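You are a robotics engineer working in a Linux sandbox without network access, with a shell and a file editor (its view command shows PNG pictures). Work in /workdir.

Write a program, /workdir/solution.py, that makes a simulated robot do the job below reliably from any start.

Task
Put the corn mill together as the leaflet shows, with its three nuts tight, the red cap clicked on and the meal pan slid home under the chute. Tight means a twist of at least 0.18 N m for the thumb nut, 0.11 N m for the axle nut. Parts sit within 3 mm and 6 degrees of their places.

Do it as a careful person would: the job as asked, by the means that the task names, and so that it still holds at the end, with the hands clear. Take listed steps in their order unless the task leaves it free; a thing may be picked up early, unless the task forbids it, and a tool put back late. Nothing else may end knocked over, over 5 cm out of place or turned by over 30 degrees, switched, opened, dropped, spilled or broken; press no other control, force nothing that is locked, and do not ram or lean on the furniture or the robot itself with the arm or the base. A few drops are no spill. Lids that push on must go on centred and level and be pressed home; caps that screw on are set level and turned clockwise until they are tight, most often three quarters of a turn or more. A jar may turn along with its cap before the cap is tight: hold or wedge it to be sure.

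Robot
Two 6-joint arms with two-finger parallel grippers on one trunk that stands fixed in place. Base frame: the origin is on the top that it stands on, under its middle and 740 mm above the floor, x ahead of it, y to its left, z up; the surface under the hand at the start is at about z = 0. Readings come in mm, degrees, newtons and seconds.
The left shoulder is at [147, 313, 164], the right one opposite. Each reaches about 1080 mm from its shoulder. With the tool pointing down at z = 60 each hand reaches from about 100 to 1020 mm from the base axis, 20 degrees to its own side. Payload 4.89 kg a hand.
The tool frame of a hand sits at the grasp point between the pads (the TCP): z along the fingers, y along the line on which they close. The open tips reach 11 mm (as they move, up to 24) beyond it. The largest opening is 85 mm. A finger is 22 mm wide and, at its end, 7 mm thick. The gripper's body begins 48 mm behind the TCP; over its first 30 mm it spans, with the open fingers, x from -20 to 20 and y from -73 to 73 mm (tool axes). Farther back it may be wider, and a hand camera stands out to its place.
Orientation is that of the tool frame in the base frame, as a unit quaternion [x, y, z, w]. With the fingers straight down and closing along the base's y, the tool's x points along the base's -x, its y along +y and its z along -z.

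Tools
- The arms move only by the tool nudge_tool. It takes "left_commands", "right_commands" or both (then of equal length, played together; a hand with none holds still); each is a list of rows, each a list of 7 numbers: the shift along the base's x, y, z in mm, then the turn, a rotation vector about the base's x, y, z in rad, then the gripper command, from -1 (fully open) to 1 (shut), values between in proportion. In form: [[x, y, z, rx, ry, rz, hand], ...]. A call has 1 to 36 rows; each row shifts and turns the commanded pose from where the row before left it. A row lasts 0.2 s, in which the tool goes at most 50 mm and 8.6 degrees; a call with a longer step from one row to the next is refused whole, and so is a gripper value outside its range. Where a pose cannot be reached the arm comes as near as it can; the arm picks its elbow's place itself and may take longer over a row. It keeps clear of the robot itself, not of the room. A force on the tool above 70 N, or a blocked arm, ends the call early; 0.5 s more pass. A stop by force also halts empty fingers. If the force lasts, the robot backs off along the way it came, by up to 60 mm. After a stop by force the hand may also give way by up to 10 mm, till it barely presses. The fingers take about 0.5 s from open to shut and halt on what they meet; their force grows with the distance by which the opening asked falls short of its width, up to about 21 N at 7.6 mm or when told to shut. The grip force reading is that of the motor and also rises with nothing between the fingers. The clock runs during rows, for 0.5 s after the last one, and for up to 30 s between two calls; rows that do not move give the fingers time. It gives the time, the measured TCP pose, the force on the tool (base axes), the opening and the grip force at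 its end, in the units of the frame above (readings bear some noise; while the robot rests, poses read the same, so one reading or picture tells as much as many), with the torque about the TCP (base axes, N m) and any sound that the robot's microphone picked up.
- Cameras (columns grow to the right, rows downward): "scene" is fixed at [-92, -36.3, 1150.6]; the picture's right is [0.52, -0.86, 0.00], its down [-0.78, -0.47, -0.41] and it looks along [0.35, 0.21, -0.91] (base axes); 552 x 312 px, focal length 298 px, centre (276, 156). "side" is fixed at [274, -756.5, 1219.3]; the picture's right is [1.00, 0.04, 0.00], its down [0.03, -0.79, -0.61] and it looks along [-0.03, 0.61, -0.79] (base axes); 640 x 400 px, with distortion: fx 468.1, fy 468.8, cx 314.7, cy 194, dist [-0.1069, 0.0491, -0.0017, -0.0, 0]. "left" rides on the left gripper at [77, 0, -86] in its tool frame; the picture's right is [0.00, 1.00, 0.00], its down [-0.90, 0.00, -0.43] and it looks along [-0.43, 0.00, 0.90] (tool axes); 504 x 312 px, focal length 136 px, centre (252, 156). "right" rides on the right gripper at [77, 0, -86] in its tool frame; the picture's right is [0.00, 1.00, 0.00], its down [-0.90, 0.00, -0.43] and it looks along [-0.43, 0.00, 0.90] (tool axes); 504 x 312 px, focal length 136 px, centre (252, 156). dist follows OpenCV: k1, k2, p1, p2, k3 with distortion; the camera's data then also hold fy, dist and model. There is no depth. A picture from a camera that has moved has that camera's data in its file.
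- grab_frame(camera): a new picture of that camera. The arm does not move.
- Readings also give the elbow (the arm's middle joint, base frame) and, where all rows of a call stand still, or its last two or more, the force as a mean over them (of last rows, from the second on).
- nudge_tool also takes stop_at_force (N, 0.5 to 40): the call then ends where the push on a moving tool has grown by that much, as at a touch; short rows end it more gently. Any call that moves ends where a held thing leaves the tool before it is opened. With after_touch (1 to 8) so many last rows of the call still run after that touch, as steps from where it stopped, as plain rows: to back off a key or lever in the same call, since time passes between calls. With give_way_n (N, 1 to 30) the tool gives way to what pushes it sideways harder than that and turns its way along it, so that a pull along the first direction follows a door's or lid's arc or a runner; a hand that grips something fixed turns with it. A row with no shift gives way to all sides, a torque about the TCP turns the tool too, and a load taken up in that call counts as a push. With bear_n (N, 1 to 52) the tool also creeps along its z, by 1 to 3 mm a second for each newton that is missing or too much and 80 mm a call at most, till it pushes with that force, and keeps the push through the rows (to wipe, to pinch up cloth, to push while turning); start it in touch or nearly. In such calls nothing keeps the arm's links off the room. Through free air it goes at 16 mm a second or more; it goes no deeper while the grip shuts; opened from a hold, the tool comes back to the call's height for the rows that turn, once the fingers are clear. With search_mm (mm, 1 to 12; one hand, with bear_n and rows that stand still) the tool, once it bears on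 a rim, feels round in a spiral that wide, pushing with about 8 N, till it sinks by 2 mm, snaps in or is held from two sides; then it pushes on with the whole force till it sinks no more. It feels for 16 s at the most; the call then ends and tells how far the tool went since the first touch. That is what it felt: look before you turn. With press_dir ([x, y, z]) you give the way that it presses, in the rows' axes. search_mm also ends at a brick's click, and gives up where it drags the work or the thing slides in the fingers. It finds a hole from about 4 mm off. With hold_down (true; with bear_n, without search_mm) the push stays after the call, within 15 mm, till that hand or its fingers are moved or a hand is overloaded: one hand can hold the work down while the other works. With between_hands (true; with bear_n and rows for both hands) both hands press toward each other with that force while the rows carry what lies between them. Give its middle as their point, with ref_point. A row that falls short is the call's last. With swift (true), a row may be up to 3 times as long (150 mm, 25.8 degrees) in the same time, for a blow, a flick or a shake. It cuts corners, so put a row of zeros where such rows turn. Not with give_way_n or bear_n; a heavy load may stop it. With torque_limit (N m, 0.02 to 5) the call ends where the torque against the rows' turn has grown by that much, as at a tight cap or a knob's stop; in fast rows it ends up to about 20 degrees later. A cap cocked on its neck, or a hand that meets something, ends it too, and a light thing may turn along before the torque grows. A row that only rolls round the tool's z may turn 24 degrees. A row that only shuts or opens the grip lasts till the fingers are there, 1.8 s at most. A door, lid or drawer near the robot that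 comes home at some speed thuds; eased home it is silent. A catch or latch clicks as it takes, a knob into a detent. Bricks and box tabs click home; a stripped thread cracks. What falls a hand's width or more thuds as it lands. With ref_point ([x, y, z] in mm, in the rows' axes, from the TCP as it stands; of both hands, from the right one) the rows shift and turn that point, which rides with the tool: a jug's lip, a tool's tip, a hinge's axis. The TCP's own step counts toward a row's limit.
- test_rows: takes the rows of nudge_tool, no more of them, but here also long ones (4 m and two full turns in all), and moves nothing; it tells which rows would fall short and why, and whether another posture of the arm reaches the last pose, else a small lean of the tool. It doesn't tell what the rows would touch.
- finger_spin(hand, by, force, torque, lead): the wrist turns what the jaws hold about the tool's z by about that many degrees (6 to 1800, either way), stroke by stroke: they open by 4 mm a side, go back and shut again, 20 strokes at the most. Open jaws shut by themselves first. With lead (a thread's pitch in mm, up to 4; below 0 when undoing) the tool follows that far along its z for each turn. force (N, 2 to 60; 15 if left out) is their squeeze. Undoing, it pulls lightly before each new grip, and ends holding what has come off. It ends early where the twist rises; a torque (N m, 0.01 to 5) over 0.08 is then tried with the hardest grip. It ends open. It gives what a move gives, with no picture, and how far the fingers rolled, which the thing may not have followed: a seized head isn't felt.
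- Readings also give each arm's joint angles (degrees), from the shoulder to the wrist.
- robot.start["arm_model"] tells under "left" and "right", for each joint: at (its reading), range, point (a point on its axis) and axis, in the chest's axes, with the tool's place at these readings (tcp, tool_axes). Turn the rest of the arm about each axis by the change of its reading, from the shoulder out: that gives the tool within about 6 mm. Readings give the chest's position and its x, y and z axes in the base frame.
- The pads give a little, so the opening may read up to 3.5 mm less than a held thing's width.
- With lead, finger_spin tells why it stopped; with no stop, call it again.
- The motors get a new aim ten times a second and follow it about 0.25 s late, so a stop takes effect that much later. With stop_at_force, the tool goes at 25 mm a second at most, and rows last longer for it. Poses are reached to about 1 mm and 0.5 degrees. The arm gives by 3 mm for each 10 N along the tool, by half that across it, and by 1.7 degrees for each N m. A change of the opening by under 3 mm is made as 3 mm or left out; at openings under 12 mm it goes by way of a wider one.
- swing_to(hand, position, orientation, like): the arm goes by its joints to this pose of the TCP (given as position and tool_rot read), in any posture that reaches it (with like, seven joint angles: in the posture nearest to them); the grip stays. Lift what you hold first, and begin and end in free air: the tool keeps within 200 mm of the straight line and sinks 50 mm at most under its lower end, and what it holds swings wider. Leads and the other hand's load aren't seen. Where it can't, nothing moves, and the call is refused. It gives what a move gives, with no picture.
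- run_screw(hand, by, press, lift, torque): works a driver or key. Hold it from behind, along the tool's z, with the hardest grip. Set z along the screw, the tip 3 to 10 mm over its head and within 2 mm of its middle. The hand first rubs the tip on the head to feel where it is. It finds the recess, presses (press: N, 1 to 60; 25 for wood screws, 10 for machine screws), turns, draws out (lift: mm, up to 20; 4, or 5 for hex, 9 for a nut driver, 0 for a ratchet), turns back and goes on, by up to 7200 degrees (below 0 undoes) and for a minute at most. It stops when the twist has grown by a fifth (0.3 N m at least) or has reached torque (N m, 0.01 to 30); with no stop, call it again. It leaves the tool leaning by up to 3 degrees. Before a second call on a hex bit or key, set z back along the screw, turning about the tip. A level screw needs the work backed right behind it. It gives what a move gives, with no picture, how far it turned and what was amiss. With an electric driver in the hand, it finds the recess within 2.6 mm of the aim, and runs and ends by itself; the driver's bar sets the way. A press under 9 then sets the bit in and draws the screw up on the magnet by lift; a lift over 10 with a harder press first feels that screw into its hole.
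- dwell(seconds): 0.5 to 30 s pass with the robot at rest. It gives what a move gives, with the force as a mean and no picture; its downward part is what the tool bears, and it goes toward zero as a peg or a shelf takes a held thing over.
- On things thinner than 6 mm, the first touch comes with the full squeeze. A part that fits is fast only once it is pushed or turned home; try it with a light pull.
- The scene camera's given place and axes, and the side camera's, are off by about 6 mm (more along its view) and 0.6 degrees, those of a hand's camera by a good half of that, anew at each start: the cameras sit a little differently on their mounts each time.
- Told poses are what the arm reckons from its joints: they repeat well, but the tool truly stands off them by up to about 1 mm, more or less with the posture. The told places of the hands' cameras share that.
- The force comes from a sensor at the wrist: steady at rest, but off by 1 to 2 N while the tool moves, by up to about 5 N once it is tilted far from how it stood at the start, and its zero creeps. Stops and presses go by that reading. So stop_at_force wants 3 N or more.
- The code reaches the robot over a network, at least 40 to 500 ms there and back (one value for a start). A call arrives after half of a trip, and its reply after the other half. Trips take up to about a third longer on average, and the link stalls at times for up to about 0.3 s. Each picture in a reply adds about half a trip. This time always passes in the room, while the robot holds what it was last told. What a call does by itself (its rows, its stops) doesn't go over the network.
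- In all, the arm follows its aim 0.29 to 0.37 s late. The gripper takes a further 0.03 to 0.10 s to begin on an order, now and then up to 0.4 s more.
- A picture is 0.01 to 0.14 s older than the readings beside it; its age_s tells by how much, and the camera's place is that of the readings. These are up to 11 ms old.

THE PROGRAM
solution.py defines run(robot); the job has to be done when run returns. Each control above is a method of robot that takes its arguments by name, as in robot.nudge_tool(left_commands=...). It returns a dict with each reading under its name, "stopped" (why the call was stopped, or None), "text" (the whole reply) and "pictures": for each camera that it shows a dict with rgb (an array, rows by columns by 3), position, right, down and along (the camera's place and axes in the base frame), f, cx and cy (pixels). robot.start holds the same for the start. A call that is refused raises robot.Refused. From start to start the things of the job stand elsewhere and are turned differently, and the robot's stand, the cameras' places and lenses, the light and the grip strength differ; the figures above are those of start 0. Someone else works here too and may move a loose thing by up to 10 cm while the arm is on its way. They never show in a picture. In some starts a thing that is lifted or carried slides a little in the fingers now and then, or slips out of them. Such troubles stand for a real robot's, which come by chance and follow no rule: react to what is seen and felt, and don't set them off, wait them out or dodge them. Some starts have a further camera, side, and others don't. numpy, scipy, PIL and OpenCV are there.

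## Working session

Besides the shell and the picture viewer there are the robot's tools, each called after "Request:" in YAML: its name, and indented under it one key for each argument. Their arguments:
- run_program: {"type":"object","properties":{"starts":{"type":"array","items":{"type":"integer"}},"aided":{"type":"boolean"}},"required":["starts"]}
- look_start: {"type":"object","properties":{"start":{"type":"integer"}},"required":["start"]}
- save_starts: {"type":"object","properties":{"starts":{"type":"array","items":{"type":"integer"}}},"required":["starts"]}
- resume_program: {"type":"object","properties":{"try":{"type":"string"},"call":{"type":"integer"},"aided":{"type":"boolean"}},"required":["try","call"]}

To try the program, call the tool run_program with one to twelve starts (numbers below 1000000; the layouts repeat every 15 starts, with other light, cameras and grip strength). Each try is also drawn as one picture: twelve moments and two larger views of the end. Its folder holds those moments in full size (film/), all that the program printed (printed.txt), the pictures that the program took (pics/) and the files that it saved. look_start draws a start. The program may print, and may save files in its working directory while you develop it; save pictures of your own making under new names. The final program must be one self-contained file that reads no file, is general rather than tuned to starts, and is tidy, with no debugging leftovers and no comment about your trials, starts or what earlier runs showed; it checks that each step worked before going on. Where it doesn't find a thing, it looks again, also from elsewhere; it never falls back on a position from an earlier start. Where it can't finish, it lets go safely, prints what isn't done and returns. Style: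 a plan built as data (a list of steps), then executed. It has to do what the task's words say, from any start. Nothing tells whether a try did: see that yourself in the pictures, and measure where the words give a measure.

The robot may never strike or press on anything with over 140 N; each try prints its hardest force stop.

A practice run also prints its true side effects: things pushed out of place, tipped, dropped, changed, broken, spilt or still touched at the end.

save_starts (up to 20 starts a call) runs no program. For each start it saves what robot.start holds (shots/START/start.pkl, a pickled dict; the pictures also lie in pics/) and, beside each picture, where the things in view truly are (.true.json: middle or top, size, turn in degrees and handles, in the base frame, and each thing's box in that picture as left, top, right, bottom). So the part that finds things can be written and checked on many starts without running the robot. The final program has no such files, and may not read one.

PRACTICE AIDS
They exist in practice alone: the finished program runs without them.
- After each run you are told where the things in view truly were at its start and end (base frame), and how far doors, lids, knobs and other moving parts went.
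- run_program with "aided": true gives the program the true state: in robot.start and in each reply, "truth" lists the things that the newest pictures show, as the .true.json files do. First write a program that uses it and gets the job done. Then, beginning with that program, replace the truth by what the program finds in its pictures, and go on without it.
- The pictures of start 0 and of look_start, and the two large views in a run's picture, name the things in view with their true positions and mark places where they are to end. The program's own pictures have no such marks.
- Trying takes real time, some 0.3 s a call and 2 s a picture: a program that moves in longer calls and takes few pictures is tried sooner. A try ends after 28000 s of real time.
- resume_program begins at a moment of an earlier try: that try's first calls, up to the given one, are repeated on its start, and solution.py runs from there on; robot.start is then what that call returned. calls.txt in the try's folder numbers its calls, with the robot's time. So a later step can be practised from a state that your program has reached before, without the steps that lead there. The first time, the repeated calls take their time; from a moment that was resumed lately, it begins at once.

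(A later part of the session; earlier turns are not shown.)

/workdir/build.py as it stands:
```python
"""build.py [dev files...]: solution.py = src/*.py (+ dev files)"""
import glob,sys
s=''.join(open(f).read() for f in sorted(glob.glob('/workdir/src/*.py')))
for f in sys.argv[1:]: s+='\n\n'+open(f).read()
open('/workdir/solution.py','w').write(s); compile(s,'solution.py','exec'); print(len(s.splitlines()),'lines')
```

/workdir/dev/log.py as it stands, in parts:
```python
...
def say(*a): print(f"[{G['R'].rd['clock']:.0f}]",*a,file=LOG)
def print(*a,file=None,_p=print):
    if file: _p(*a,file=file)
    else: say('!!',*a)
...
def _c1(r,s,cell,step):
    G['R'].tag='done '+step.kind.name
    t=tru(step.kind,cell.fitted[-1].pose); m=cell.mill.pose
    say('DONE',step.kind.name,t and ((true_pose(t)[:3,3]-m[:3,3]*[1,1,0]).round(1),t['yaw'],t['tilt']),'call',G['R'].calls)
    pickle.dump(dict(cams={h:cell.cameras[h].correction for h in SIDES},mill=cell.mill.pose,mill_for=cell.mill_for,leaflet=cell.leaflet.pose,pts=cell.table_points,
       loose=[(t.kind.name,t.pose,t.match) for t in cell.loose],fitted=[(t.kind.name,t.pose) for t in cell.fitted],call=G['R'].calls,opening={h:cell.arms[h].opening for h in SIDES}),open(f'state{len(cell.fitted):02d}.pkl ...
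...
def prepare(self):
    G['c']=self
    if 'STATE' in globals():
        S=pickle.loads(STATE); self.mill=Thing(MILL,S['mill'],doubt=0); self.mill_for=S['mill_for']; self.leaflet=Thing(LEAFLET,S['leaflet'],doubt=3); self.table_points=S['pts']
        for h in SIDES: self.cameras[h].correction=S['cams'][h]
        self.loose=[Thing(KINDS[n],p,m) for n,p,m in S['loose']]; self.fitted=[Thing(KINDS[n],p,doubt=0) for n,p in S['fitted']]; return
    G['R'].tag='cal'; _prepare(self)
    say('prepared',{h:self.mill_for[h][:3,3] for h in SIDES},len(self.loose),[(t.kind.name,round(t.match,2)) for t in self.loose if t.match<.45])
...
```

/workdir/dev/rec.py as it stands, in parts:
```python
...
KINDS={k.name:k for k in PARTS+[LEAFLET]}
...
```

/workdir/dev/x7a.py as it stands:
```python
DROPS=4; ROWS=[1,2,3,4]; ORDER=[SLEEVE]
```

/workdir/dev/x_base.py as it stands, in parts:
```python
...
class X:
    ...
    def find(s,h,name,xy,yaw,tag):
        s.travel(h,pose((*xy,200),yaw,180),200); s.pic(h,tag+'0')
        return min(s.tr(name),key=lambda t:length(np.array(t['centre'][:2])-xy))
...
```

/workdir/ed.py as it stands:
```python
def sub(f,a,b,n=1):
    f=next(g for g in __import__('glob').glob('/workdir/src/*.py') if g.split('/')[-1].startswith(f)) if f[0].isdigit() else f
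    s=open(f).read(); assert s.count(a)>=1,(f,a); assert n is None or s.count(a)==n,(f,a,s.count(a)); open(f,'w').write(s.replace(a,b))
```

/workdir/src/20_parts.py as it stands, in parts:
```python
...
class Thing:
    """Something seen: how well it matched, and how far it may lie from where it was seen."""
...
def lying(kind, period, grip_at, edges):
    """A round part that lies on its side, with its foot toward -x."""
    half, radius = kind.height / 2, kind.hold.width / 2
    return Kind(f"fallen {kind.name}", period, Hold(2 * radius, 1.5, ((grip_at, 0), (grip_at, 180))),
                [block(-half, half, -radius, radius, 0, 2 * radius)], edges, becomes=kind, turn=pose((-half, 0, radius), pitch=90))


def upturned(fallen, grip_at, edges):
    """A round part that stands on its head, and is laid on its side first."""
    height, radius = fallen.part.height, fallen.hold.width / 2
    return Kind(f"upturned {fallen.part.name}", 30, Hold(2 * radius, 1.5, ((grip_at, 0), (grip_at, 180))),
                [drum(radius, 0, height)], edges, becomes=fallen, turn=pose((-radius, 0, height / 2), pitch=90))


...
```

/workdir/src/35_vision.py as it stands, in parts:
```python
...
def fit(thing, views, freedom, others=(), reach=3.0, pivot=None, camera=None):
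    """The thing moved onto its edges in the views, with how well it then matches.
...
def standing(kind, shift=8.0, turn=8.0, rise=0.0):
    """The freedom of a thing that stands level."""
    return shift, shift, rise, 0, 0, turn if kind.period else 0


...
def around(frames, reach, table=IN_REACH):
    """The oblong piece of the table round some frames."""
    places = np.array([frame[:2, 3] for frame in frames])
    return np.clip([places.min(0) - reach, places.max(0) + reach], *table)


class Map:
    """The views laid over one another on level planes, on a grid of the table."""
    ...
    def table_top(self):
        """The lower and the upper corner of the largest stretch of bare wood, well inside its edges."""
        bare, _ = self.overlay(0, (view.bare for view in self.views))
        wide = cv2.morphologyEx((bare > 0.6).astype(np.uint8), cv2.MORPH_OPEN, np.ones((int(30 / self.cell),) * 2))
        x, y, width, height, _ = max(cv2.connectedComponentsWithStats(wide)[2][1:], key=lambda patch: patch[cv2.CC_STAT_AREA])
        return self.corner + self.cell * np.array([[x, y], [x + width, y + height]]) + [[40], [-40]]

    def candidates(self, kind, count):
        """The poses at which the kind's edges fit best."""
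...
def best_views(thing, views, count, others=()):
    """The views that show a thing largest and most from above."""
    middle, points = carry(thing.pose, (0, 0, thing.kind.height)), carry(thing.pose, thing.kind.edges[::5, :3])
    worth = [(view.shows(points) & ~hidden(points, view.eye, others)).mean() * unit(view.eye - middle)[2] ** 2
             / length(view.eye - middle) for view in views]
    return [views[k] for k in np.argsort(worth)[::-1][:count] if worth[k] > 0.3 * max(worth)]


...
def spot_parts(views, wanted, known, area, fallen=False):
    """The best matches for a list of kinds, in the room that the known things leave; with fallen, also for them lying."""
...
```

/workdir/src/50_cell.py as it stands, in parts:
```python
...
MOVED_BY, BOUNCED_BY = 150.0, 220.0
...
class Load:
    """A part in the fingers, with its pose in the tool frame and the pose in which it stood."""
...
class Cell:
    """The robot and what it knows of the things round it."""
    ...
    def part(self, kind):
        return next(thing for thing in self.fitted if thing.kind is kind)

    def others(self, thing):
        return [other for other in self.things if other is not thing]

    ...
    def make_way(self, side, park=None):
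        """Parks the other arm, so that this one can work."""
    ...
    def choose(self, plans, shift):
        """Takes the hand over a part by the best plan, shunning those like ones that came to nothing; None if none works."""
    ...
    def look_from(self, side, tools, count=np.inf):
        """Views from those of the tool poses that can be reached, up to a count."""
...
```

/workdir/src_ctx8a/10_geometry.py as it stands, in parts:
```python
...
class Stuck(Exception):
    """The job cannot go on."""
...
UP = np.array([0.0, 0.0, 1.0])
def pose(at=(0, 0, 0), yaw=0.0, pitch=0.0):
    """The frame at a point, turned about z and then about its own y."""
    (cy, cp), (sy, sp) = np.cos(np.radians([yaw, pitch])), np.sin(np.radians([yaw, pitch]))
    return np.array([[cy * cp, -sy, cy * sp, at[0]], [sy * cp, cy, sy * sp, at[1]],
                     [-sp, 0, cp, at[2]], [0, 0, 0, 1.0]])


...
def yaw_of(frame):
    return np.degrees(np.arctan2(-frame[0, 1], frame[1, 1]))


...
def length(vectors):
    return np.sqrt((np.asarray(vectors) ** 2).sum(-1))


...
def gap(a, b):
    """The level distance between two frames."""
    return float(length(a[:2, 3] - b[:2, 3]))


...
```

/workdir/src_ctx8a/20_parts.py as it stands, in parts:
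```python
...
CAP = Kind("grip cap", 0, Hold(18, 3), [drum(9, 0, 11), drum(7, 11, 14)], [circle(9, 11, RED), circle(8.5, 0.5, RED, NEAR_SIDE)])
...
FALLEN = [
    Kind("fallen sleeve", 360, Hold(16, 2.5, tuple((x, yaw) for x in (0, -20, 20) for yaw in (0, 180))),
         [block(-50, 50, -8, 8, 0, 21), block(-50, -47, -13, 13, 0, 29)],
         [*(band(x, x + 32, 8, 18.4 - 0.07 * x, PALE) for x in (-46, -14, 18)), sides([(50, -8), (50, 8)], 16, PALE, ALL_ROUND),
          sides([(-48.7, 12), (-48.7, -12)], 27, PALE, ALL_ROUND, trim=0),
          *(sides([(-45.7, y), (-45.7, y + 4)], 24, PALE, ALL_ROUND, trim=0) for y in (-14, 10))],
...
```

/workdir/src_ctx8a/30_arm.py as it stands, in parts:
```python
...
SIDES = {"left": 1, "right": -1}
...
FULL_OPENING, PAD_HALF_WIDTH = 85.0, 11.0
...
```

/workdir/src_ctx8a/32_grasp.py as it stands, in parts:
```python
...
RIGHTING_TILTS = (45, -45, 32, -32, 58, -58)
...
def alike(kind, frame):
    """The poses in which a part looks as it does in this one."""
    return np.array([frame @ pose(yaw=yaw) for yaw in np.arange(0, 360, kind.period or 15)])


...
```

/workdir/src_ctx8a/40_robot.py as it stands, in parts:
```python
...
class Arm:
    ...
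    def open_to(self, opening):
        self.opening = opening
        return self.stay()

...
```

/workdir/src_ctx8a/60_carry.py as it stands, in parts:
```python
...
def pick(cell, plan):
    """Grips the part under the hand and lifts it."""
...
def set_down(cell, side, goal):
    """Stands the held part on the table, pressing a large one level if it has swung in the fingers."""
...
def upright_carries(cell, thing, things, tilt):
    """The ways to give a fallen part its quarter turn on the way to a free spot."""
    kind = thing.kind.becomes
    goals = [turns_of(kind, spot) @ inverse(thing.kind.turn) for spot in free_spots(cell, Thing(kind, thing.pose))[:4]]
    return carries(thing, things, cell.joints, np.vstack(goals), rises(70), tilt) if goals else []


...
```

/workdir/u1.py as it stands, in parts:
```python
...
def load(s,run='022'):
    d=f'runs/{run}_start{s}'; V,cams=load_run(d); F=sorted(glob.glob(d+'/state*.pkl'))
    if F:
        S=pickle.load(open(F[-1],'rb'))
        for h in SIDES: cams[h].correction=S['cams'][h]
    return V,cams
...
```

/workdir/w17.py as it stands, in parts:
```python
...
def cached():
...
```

```bash
cd /workdir && cat > /tmp/e.py <<'EOF'
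from ed import sub
sub('20','''    """Something seen: how well it matched, and how far it may lie from where it was seen."""
    kind: Kind
    pose: np.ndarray
    match: float = 1.0
    doubt: float = 1.0
''','''    """Something seen: how well it matched, how far it may lie from where it was seen, and whether it may have toppled."""
    kind: Kind
    pose: np.ndarray
    match: float = 1.0
    doubt: float = 1.0
    upset: bool = False
''')
sub('20','lying(CAP, 360, 0,','lying(CAP, 360, 2,')
sub('20','upturned(FALLEN_NUT, -5,','upturned(FALLEN_NUT, -3,')
sub('20','upturned(FALLEN_CAP, 0,','upturned(FALLEN_CAP, 1.5,')
sub('35','''        for guess in table.candidates(kind, kind.count + (2 if kind.radius > 40 else 6)):
            for yaw in (0, 180)[:(guess.match > 0.05) * (2 if kind.becomes and kind.period else 1)]:
                turned = replace(guess, pose=guess.pose @ pose(yaw=yaw))
                guesses.append(fit(turned, best_views(guess, views, 4, known), standing(kind), known, reach=2))
''','''        candidates = table.candidates(kind, kind.count + (2 if kind.radius > 40 else 6))
        for guess, yaw in itertools.product(candidates, range(0, kind.period, 90) if kind.becomes else [0]):
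            if guess.match > 0.05:
                turned = replace(guess, pose=guess.pose @ pose(yaw=yaw), upset=fallen and guess.kind.part in TOPPLING)
                guesses.append(fit(turned, best_views(guess, views, 4, known), standing(kind), known, reach=2))
''')
sub('35','found.append(replace(guess, doubt=1.0))','found.append(guess)')
sub('20','''LOOKALIKE =''','''TOPPLING = {kind.part for kind in FALLEN}
LOOKALIKE =''')
sub('50','''# The tool's distances, leans and yaws for looking at one place on the table.
ROUND = [(back, tilt, yaw) for back, tilt in ((165, 0), (250, 0), (230, 25), (230, -25)) for yaw in (0, 90, 180, 270)]
''','''# The tool's distances and leans for looking round a place on the table, and at a part from close by.
ROUND = [(165, 0), (250, 0), (230, 25), (230, -25)]
CLOSE = [(50, -15), (60, 0), (90, 0), (90, 25), (130, 0), *ROUND]
''')
sub('50','self.mill = self.leaflet = None','self.mill = self.leaflet = self.table = None')
sub('50','''    def find_mill(self):''','''    def look_round(self, side, at, choices, count):
        self.arms[side].open_to(FULL_OPENING)
        return self.look_from(side, [pose((*at, 0), yaw, 180 + tilt) @ pose((0, 0, -back))
                                     for back, tilt in choices for yaw in (0, 90, 180, 270)], count)

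    def find_mill(self):''')
sub('50','''        self.survey(views)
''','''        self.table = Map(views, 4.0, [self.mill]).table_top()
        self.survey(views)
''')
sub('50','self.unfitted, self.fixed, fallen=fallen)','self.unfitted, self.fixed, self.table, fallen)')
sub('50','''        places = np.array([place[:2, 3] for place in places])
        stops, views = np.linspace(places[0], places[-1], int(length(places[-1] - places[0]) / 150) + 1), []
        self.arms[side].open_to(FULL_OPENING)
        for stop in stops:
            tools = [pose((*stop, 0), yaw, 180 + tilt) @ pose((0, 0, -back)) for back, tilt, yaw in ROUND]
            views += self.look_from(side, tools, 4 if len(stops) < 3 else 2)
        area = np.array([places.min(0) - BOUNCED_BY, places.max(0) + BOUNCED_BY])
        self.loose += spot_parts(views, [kind.part], self.things, area, fallen=True) if views else []
''','''        stops = np.linspace(places[0][:2, 3], places[-1][:2, 3], int(gap(places[0], places[-1]) / 150) + 1)
        views = [view for stop in stops for view in self.look_round(side, stop, ROUND, 4 if len(stops) < 3 else 2)]
        self.loose += spot_parts(views, [kind.part], self.things, around(places, BOUNCED_BY, self.table), fallen=True)

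    def inspect(self, thing):
        """Looks at a part from close by and from all sides, to tell which way up it is."""
        views = []
        for side in sorted(SIDES, key=lambda side: -SIDES[side] * thing.pose[1, 3]):
            if len(views) < 3:
                self.make_way(side)
                views += self.look_round(side, thing.pose[:2, 3], CLOSE, 4)
        self.loose.remove(thing)
        found = spot_parts(views, [thing.kind.part], self.things, around([thing.pose], MOVED_BY, self.table), fallen=True)
        self.loose += [replace(seen, upset=gap(seen.pose, thing.pose) > 40) for seen in found]
''')
sub('50','around(thing.pose, MOVED_BY + thing.kind.radius))','around([thing.pose], MOVED_BY + thing.kind.radius, self.table))')
sub('60','''    for tilt in RIGHTING_TILTS:
        plan = cell.choose(upright_carries(cell, thing, cell.things, tilt), 70 * UP)
        if plan:
            pick(cell, plan)
            arm, goal = cell.arms[plan.side], plan.goal @ thing.kind.turn
            arm.load = Load(thing.kind.becomes, arm.load.pose @ thing.kind.turn, goal)
            set_down(cell, plan.side, goal)
            return True
    return False
''','''    kind, frames = thing.kind, alike(thing.kind, thing.pose)
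    for tilt in RIGHTING_TILTS:
        choices = [upright_carries(cell, replace(thing, pose=frame), cell.others(thing), tilt) for frame in frames]
        for plans in sorted(filter(None, choices), key=lambda plans: -max(plan.worth for plan in plans))[:3]:
            thing.pose = plans[0].thing.pose
            plan = cell.choose([replace(plan, thing=thing) for plan in plans], 70 * UP)
            if plan:
                pick(cell, plan)
                arm, goal = cell.arms[plan.side], plan.goal @ kind.turn
                arm.load = Load(kind.becomes, arm.load.pose @ kind.turn, goal)
                set_down(cell, plan.side, goal).upset = True
                return True
    return False
''')
sub('60','''pressing a large one level if it has swung in the fingers."""''','''pressing a large one level if it has swung in the fingers; returns it."""''')
sub('60','''    cell.loose.append(Thing(kind, goal))
''','''    cell.loose.append(Thing(kind, goal))
    return cell.loose[-1]
''')
sub('80','''    for _ in range(6):
        if not any(thing.kind.part is step.kind for thing in cell.loose):
            cell.survey()
        parts = sorted((thing for thing in cell.loose if thing.kind.part is step.kind), key=lambda thing: thing.kind is not step.kind)
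        if not parts:
            raise Stuck(f"the {step.kind.name} was not found")
''','''    for _ in range(MOVES):
        parts = cell.find(step.kind)
''')
sub('80','ATTEMPTS = 10','ATTEMPTS, MOVES = 10, 8')
sub('50','''    def review(self, side''','''    def find(self, kind):
        """The loose parts of a kind, once it is known where and how they lie."""
        for surveys_left in (2, 1, 0):
            for _ in range(2):
                for thing in [thing for thing in self.loose if thing.kind.part is kind and thing.upset]:
                    self.inspect(thing)
            parts = [thing for thing in self.loose if thing.kind.part is kind]
            if parts:
                return sorted(parts, key=lambda thing: thing.kind is not kind)
            if surveys_left:
                self.survey()
        raise Stuck(f"the {kind.name} was not found")

    def review(self, side''')
EOF
python /tmp/e.py; cat >> dev/log.py <<'EOF'
_inspect=Cell.inspect
def inspect(self,thing):
    G['R'].tag='inspect '+thing.kind.part.name; n=G['R'].n; _inspect(self,thing)
    T=[(t['centre'],t['yaw'],t['tilt']) for t in G['R'].truth if t['name']==thing.kind.part.name and length(np.array(t['centre'][:2])-thing.pose[:2,3])<100]
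    say('INSPECT',thing.kind.name,thing.pose[:2,3].round(),round(yaw_of(thing.pose)),'v',n,G['R'].n,'->',[(t.kind.name,t.pose[:2,3].round(),round(yaw_of(t.pose)),round(t.match,2)) for t in self.loose[-1:] if t.kind.part is thing.kind.part],'true',T)
Cell.inspect=inspect
_survey=Cell.survey
def survey(self,views=()):
    if not views: G['R'].tag='survey'
    _survey(self,views)
    if not views: say('SURVEY',[(t.kind.name,t.pose[:2,3].round(),round(t.match,2)) for t in self.loose])
Cell.survey=survey
EOF
sed -i "s/pts=cell.table_points,/pts=cell.table_points,table=cell.table,/; s/self.table_points=S\['pts'\]/self.table_points=S['pts']; self.table=S.get('table',np.array([[-40,-590],[720,590]])+[0,S['mill'][1,3]])/" dev/log.py
python build.py
```

```text
1937 lines
```

```bash
cd /workdir && echo "DROPS=3; ROWS=[1,2,3,4]; ORDER=[THUMB_NUT,CAP,GRIP]" > dev/x7a.py && python build.py dev/rec.py dev/log.py dev/x7.py dev/x7a.py && cat > /tmp/t.py <<'EOF'
exec(open('/workdir/w17.py').read().split("if __name__=='__main__':\n    ims")[0])
import time
for d,name,t,A,B,known in cached()[-8:]:
    P=pose((*t['centre'][:2],0)); t0=time.time()
    f=spot_parts(A,[KINDS[name]],known,around([P],150),fallen=True); print(name,t['tilt'],[(x.kind.name,round(gap(x.pose,P),1),x.upset) for x in f],time.time()-t0)
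print(spot_parts([],[CAP],known,around([P],150),fallen=True))
EOF
python /tmp/t.py
```

```text
2095 lines
feed worm 90 [] 0.6180808544158936
spacing collar 180 [('spacing collar', 0.3, False)] 0.20226120948791504
thumb nut 180 [('upturned thumb nut', 0.6, True)] 1.1430118083953857
crank grip 92 [('fallen crank grip', 2.0, True)] 0.49535322189331055
grip cap 88 [('fallen grip cap', 0.7, True)] 0.41681456565856934
spacing collar 180 [('spacing collar', 0.7, False)] 0.2423851490020752
thumb nut 180 [('upturned thumb nut', 1.6, True)] 0.490950345993042
crank grip 88 [('fallen crank grip', 1.9, True)] 0.5066637992858887
[]
```

Request:
run_program:
  starts: [60,61,62,64,66,67,68,69]
  aided: true

```text
start 60: the program ran to its end; ended at 1133 s after 523 calls; force stops 0; side effects: none; picture: runs/033_start60/film.png
truly, at the start (base frame, mm): thrust ring middle [404.0, 208.0, 4.0], turned 159.0 degrees; square drive sleeve middle [405.0, 29.0, 50.0], turned -20.0 degrees; cone burr middle [42.0, 580.0, 12.0], turned -32.0 degrees; feed worm middle [92.0, 226.0, 19.0], turned -26.0 degrees; burr ring middle [253.0, 459.0, 6.0], turned -106.0 degrees; corn hopper middle [494.0, -139.0, 28.0], turned -166.0 degrees; stud spacer middle [99.0, 91.0, 4.0], turned -108.0 degrees; stud spacer middle [183.0, 0.0, 4.0], turned 69.0 degrees; spacing collar middle [191.0, 292.0, 8.0], turned -46.0 degrees; mill crank middle [442.0, 479.0, 29.0], turned 18.0 degrees; crank grip middle [78.0, -215.0, 20.0], turned -32.0 degrees; meal pan middle [280.0, -275.0, 16.0], turned 132.0 degrees; thumb nut middle [264.0, 299.0, 8.0], turned -78.0 degrees; thumb nut middle [169.0, -255.0, 8.0], turned -39.0 degrees; grip cap middle [270.0, 2.0, 7.0], turned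 57.0 degrees; axle nut middle [367.0, 115.0, 10.0], turned 155.0 degrees
truly, at the end (base frame, mm): thrust ring middle [404.0, 208.0, 4.0], turned 159.0 degrees; square drive sleeve middle [405.0, 29.0, 50.0], turned -20.0 degrees; cone burr middle [42.0, 580.0, 12.0], turned -32.0 degrees; feed worm middle [92.0, 226.0, 19.0], turned -26.0 degrees; burr ring middle [253.0, 459.0, 6.0], turned -106.0 degrees; corn hopper middle [494.0, -139.0, 28.0], turned -166.0 degrees; stud spacer middle [99.0, 91.0, 4.0], turned -108.0 degrees; stud spacer middle [183.0, 0.0, 4.0], turned 69.0 degrees; spacing collar middle [173.0, 298.0, 8.0], turned -30.0 degrees; mill crank middle [442.0, 479.0, 29.0], turned 18.0 degrees; crank grip middle [182.0, -165.0, 14.0], turned -64.0 degrees; meal pan middle [280.0, -275.0, 16.0], turned 132.0 degrees; thumb nut middle [351.0, 280.0, 8.0], turned 32.0 degrees; thumb nut middle [307.0, -163.0, 14.0], turned -150.0 degrees; grip cap middle [250.0, -60.0, 7.0], turned -160.0 degrees; axle nut middle [367.0, 115.0, 10.0], turned 155.0 degrees

start 61: the program ran to its end; ended at 1285 s after 543 calls; force stops 0; side effects: none; picture: runs/033_start61/film.png
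truly, at the start (base frame, mm): thrust ring middle [348.0, -9.0, 4.0], turned 115.0 degrees; square drive sleeve middle [460.0, -26.0, 50.0], turned 17.0 degrees; cone burr middle [593.0, 155.0, 12.0], turned 94.0 degrees; feed worm middle [159.0, 337.0, 19.0], turned -38.0 degrees; burr ring middle [303.0, 145.0, 6.0], turned 103.0 degrees; corn hopper middle [331.0, -397.0, 28.0], turned -95.0 degrees; stud spacer middle [444.0, -382.0, 4.0], turned 139.0 degrees; stud spacer middle [434.0, -286.0, 4.0], turned 150.0 degrees; spacing collar middle [94.0, -14.0, 8.0], turned -170.0 degrees; mill crank middle [522.0, 163.0, 29.0], turned -88.0 degrees; crank grip middle [381.0, -249.0, 20.0], turned 77.0 degrees; meal pan middle [183.0, -311.0, 16.0], turned -82.0 degrees; thumb nut middle [130.0, -224.0, 8.0], turned 133.0 degrees; thumb nut middle [108.0, -109.0, 8.0], turned 125.0 degrees; grip cap middle [251.0, -224.0, 7.0], turned -15.0 degrees; axle nut middle [442.0, -168.0, 10.0], turned 111.0 degrees
truly, at the end (base frame, mm):

start 62: the program ran to its end; ended at 1183 s after 525 calls; force stops 0; side effects: none; picture: runs/033_start62/film.png
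truly, at the start (base frame, mm): thrust ring middle [79.0, 92.0, 4.0], turned 160.0 degrees; square drive sleeve middle [584.0, 249.0, 50.0], turned 98.0 degrees; cone burr middle [214.0, 437.0, 12.0], turned 10.0 degrees; feed worm middle [427.0, 98.0, 19.0], turned -50.0 degrees; burr ring middle [290.0, 253.0, 6.0], turned -99.0 degrees; corn hopper middle [502.0, -354.0, 28.0], turned 18.0 degrees; stud spacer middle [470.0, -27.0, 4.0], turned 62.0 degrees; spacing collar middle [62.0, 273.0, 8.0], turned -126.0 degrees; mill crank middle [428.0, 299.0, 29.0], turned -94.0 degrees; crank grip middle [203.0, -193.0, 20.0], turned 79.0 degrees; meal pan middle [223.0, -367.0, 16.0], turned 138.0 degrees; thumb nut middle [316.0, -142.0, 8.0], turned -72.0 degrees; thumb nut middle [119.0, -261.0, 8.0], turned -157.0 degrees; grip cap middle [322.0, -206.0, 7.0], turned -51.0 degrees; axle nut middle [123.0, -53.0, 10.0], turned 89.0 degrees; leaflet middle [604.0, -13.0, 133.0], turned -90.0 degrees
truly, at the end (base frame, mm): thrust ring middle [79.0, 92.0, 4.0], turned 160.0 degrees; square drive sleeve middle [584.0, 249.0, 50.0], turned 98.0 degrees; cone burr middle [214.0, 437.0, 12.0], turned 10.0 degrees; feed worm middle [427.0, 98.0, 19.0], turned -50.0 degrees; burr ring middle [290.0, 253.0, 6.0], turned -99.0 degrees; corn hopper middle [502.0, -354.0, 28.0], turned 18.0 degrees; stud spacer middle [470.0, -27.0, 4.0], turned 62.0 degrees; stud spacer middle [187.0, 50.0, 4.0], turned -72.0 degrees; spacing collar middle [62.0, 273.0, 8.0], turned -126.0 degrees; mill crank middle [428.0, 299.0, 29.0], turned -94.0 degrees; crank grip middle [104.0, -188.0, 14.0], turned 91.0 degrees; meal pan middle [223.0, -367.0, 16.0], turned 138.0 degrees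; thumb nut middle [316.0, -142.0, 8.0], turned -72.0 degrees; thumb nut middle [173.0, -146.0, 8.0], turned -152.0 degrees; grip cap middle [334.0, -193.0, 7.0], turned -61.0 degrees; axle nut middle [123.0, -53.0, 10.0], turned 89.0 degrees

start 64: the program ran to its end; ended at 1130 s after 450 calls; force stops 0; side effects: none; picture: runs/033_start64/film.png
truly, at the start (base frame, mm): thrust ring middle [480.0, 17.0, 4.0], turned -143.0 degrees; square drive sleeve middle [381.0, 364.0, 50.0], turned 155.0 degrees; cone burr middle [96.0, 250.0, 12.0], turned 165.0 degrees; feed worm middle [381.0, 208.0, 19.0], turned -122.0 degrees; burr ring middle [172.0, 547.0, 6.0], turned -174.0 degrees; corn hopper middle [442.0, -308.0, 28.0], turned -109.0 degrees; stud spacer middle [280.0, 233.0, 4.0], turned -26.0 degrees; stud spacer middle [415.0, -89.0, 4.0], turned 42.0 degrees; spacing collar middle [326.0, 305.0, 8.0], turned -73.0 degrees; mill crank middle [502.0, 408.0, 29.0], turned 38.0 degrees; crank grip middle [252.0, -121.0, 20.0], turned 177.0 degrees; meal pan middle [331.0, -90.0, 16.0], turned -133.0 degrees; thumb nut middle [453.0, 253.0, 8.0], turned -52.0 degrees; thumb nut middle [145.0, -338.0, 8.0], turned 39.0 degrees; grip cap middle [460.0, -47.0, 7.0], turned -19.0 degrees; axle nut middle [421.0, 22.0, 10.0], turned 108.0 degrees
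truly, at the end (base frame, mm): thrust ring middle [480.0, 17.0, 4.0], turned -143.0 degrees; square drive sleeve middle [381.0, 364.0, 50.0], turned 155.0 degrees; cone burr middle [96.0, 250.0, 12.0], turned 165.0 degrees; feed worm middle [381.0, 208.0, 19.0], turned -122.0 degrees; burr ring middle [172.0, 547.0, 6.0], turned -174.0 degrees; corn hopper middle [442.0, -308.0, 28.0], turned -109.0 degrees; stud spacer middle [280.0, 233.0, 4.0], turned -26.0 degrees; stud spacer middle [407.0, -142.0, 4.0], turned 43.0 degrees; spacing collar middle [326.0, 305.0, 8.0], turned -73.0 degrees; mill crank middle [502.0, 408.0, 29.0], turned 38.0 degrees; crank grip middle [184.0, -197.0, 14.0], turned 138.0 degrees; meal pan middle [331.0, -90.0, 16.0], turned -133.0 degrees; thumb nut middle [254.0, 270.0, 8.0], turned 155.0 degrees; thumb nut middle [145.0, -338.0, 8.0], turned 39.0 degrees; grip cap middle [459.0, -46.0, 7.0], turned -17.0 degrees; axle nut middle [421.0, 22.0, 10.0], turned 108.0 degrees

start 66: the program ran to its end; ended at 1738 s after 811 calls; force stops 0; side effects: none; picture: runs/033_start66/film.png
truly, at the start (base frame, mm): thrust ring middle [415.0, 114.0, 4.0], turned -153.0 degrees; square drive sleeve middle [437.0, 223.0, 50.0], turned -107.0 degrees; cone burr middle [89.0, 181.0, 12.0], turned 97.0 degrees; feed worm middle [149.0, 290.0, 19.0], turned -174.0 degrees; burr ring middle [325.0, 327.0, 6.0], turned -86.0 degrees; corn hopper middle [387.0, -380.0, 28.0], turned 92.0 degrees; stud spacer middle [29.0, -176.0, 4.0], turned -3.0 degrees; stud spacer middle [466.0, -39.0, 4.0], turned 138.0 degrees; spacing collar middle [469.0, 136.0, 8.0], turned -106.0 degrees; mill crank middle [535.0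, 330.0, 29.0], turned 60.0 degrees; crank grip middle [280.0, -261.0, 20.0], turned 42.0 degrees; meal pan middle [177.0, -498.0, 16.0], turned 49.0 degrees; thumb nut middle [60.0, -299.0, 8.0], turned -138.0 degrees; thumb nut middle [372.0, -199.0, 8.0], turned -67.0 degrees; grip cap middle [470.0, -157.0, 7.0], turned 164.0 degrees; axle nut middle [260.0, -139.0, 10.0], turned 82.0 degrees
truly, at the end (base frame, mm): thrust ring middle [415.0, 114.0, 4.0], turned -153.0 degrees; square drive sleeve middle [437.0, 223.0, 50.0], turned -107.0 degrees; cone burr middle [89.0, 181.0, 12.0], turned 97.0 degrees; feed worm middle [149.0, 290.0, 19.0], turned -174.0 degrees; burr ring middle [325.0, 327.0, 6.0], turned -86.0 degrees; corn hopper middle [387.0, -380.0, 28.0], turned 92.0 degrees; stud spacer middle [29.0, -176.0, 4.0], turned -3.0 degrees; stud spacer middle [466.0, -39.0, 4.0], turned 138.0 degrees; spacing collar middle [469.0, 136.0, 8.0], turned -106.0 degrees; mill crank middle [535.0, 330.0, 29.0], turned 60.0 degrees; crank grip middle [432.0, -173.0, 20.0], turned -112.0 degrees; meal pan middle [177.0, -498.0, 16.0], turned 49.0 degrees; thumb nut middle [189.0, -202.0, 8.0], turned 75.0 degrees; thumb nut middle [346.0, -157.0, 14.0], turned -105.0 degrees; grip cap middle [470.0, -119.0, 7.0], turned -117.0 degrees; axle nut middle [260.0, -139.0, 10.0], turned 82.0 degrees

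start 67: the program ran to its end; ended at 1613 s after 714 calls; force stops 0; side effects: none; picture: runs/033_start67/film.png
truly, at the start (base frame, mm): thrust ring middle [313.0, 11.0, 4.0], turned 72.0 degrees; square drive sleeve middle [202.0, -264.0, 50.0], turned -13.0 degrees; cone burr middle [101.0, 235.0, 12.0], turned 109.0 degrees; feed worm middle [225.0, 204.0, 19.0], turned 47.0 degrees; burr ring middle [334.0, 192.0, 6.0], turned -89.0 degrees; corn hopper middle [407.0, -373.0, 28.0], turned 157.0 degrees; stud spacer middle [308.0, -243.0, 4.0], turned 39.0 degrees; stud spacer middle [487.0, -108.0, 4.0], turned 122.0 degrees; spacing collar middle [202.0, 78.0, 8.0], turned -164.0 degrees; mill crank middle [482.0, 229.0, 29.0], turned -106.0 degrees; crank grip middle [442.0, -24.0, 20.0], turned 178.0 degrees; meal pan middle [322.0, -514.0, 16.0], turned -8.0 degrees; thumb nut middle [176.0, -328.0, 8.0], turned -41.0 degrees; thumb nut middle [170.0, -400.0, 8.0], turned -102.0 degrees; grip cap middle [400.0, -124.0, 7.0], turned -21.0 degrees; axle nut middle [133.0, -9.0, 10.0], turned -101.0 degrees
truly, at the end (base frame, mm): thrust ring middle [313.0, 11.0, 4.0], turned 72.0 degrees; square drive sleeve middle [202.0, -264.0, 50.0], turned -13.0 degrees; cone burr middle [101.0, 235.0, 12.0], turned 109.0 degrees; feed worm middle [225.0, 204.0, 19.0], turned 47.0 degrees; burr ring middle [334.0, 192.0, 6.0], turned -89.0 degrees; corn hopper middle [407.0, -373.0, 28.0], turned 157.0 degrees; stud spacer middle [308.0, -243.0, 4.0], turned 39.0 degrees; stud spacer middle [487.0, -108.0, 4.0], turned 122.0 degrees; spacing collar middle [202.0, 78.0, 8.0], turned -164.0 degrees; mill crank middle [482.0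, 229.0, 29.0], turned -106.0 degrees; crank grip middle [431.0, -280.0, 20.0], turned -52.0 degrees; meal pan middle [322.0, -514.0, 16.0], turned -8.0 degrees; thumb nut middle [430.0, -201.0, 14.0], turned 30.0 degrees; thumb nut middle [488.0, 61.0, 8.0], turned -19.0 degrees; grip cap middle [389.0, 42.0, 7.0], turned -123.0 degrees; axle nut middle [133.0, -9.0, 10.0], turned -101.0 degrees

start 68: the program ran to its end; ended at 1300 s after 467 calls; force stops 0; side effects: none; picture: runs/033_start68/film.png
truly, at the start (base frame, mm): thrust ring middle [328.0, 237.0, 4.0], turned -96.0 degrees; square drive sleeve middle [269.0, -57.0, 50.0], turned -103.0 degrees; cone burr middle [438.0, 208.0, 12.0], turned -118.0 degrees; feed worm middle [332.0, 597.0, 19.0], turned 103.0 degrees; burr ring middle [266.0, 407.0, 6.0], turned -27.0 degrees; corn hopper middle [368.0, -359.0, 28.0], turned -179.0 degrees; stud spacer middle [422.0, -109.0, 4.0], turned 127.0 degrees; stud spacer middle [140.0, 1.0, 4.0], turned -125.0 degrees; spacing collar middle [212.0, 230.0, 8.0], turned -172.0 degrees; mill crank middle [556.0, 405.0, 29.0], turned -134.0 degrees; crank grip middle [344.0, -48.0, 20.0], turned 74.0 degrees; meal pan middle [150.0, -264.0, 16.0], turned 49.0 degrees; thumb nut middle [146.0, 80.0, 8.0], turned -118.0 degrees; thumb nut middle [350.0, -152.0, 8.0], turned 137.0 degrees; grip cap middle [25.0, -107.0, 7.0], turned 135.0 degrees; axle nut middle [467.0, -18.0, 10.0], turned -79.0 degrees
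truly, at the end (base frame, mm): thrust ring middle [328.0, 237.0, 4.0], turned -96.0 degrees; square drive sleeve middle [269.0, -57.0, 50.0], turned -103.0 degrees; cone burr middle [438.0, 208.0, 12.0], turned -118.0 degrees; feed worm middle [332.0, 597.0, 19.0], turned 103.0 degrees; burr ring middle [266.0, 407.0, 6.0], turned -27.0 degrees; corn hopper middle [368.0, -359.0, 28.0], turned -179.0 degrees; stud spacer middle [422.0, -109.0, 4.0], turned 127.0 degrees; stud spacer middle [140.0, 1.0, 4.0], turned -125.0 degrees; spacing collar middle [212.0, 230.0, 8.0], turned -172.0 degrees; mill crank middle [556.0, 405.0, 29.0], turned -134.0 degrees; crank grip middle [340.0, -182.0, 20.0], turned -30.0 degrees; meal pan middle [150.0, -264.0, 16.0], turned 49.0 degrees; thumb nut middle [143.0, 82.0, 8.0], turned -117.0 degrees; thumb nut middle [364.0, -116.0, 8.0], turned 122.0 degrees; grip cap middle [44.0, -36.0, 9.0], turned 150.0 degrees; axle nut middle [467.0, -18.0, 10.0], turned -79.0 degrees

start 69: the program ran to its end; ended at 1094 s after 500 calls; force stops 0; side effects: none; picture: runs/033_start69/film.png
truly, at the start (base frame, mm): thrust ring middle [421.0, -90.0, 4.0], turned 55.0 degrees; square drive sleeve middle [477.0, -177.0, 50.0], turned -157.0 degrees; cone burr middle [156.0, 338.0, 12.0], turned -103.0 degrees; feed worm middle [185.0, 55.0, 19.0], turned -164.0 degrees; burr ring middle [331.0, 202.0, 6.0], turned -84.0 degrees; corn hopper middle [390.0, -370.0, 28.0], turned -93.0 degrees; stud spacer middle [139.0, -100.0, 4.0], turned -15.0 degrees; stud spacer middle [228.0, -560.0, 4.0], turned -15.0 degrees; spacing collar middle [444.0, 79.0, 8.0], turned 56.0 degrees; mill crank middle [497.0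, 269.0, 29.0], turned -68.0 degrees; crank grip middle [229.0, -375.0, 20.0], turned -12.0 degrees; meal pan middle [491.0, -290.0, 16.0], turned -4.0 degrees; thumb nut middle [415.0, -22.0, 8.0], turned -135.0 degrees; thumb nut middle [192.0, -215.0, 8.0], turned 139.0 degrees; grip cap middle [163.0, -396.0, 7.0], turned 115.0 degrees; axle nut middle [288.0, -324.0, 10.0], turned 43.0 degrees
truly, at the end (base frame, mm): thrust ring middle [421.0, -90.0, 4.0], turned 55.0 degrees; square drive sleeve middle [477.0, -177.0, 50.0], turned -157.0 degrees; cone burr middle [156.0, 338.0, 12.0], turned -103.0 degrees; feed worm middle [185.0, 55.0, 19.0], turned -164.0 degrees; burr ring middle [331.0, 202.0, 6.0], turned -84.0 degrees; corn hopper middle [391.0, -370.0, 28.0], turned -94.0 degrees; stud spacer middle [139.0, -100.0, 4.0], turned -15.0 degrees; stud spacer middle [228.0, -560.0, 4.0], turned -15.0 degrees; spacing collar middle [444.0, 79.0, 8.0], turned 56.0 degrees; mill crank middle [497.0, 269.0, 29.0], turned -68.0 degrees; crank grip middle [230.0, 190.0, 20.0], turned -1.0 degrees; meal pan middle [491.0, -290.0, 16.0], turned -4.0 degrees; thumb nut middle [409.0, -20.0, 8.0], turned -137.0 degrees; thumb nut middle [192.0, -215.0, 8.0], turned 139.0 degrees; grip cap middle [373.0, -308.0, 7.0], turned 118.0 degrees; axle nut middle [288.0, -324.0, 10.0], turned 43.0 degrees
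```

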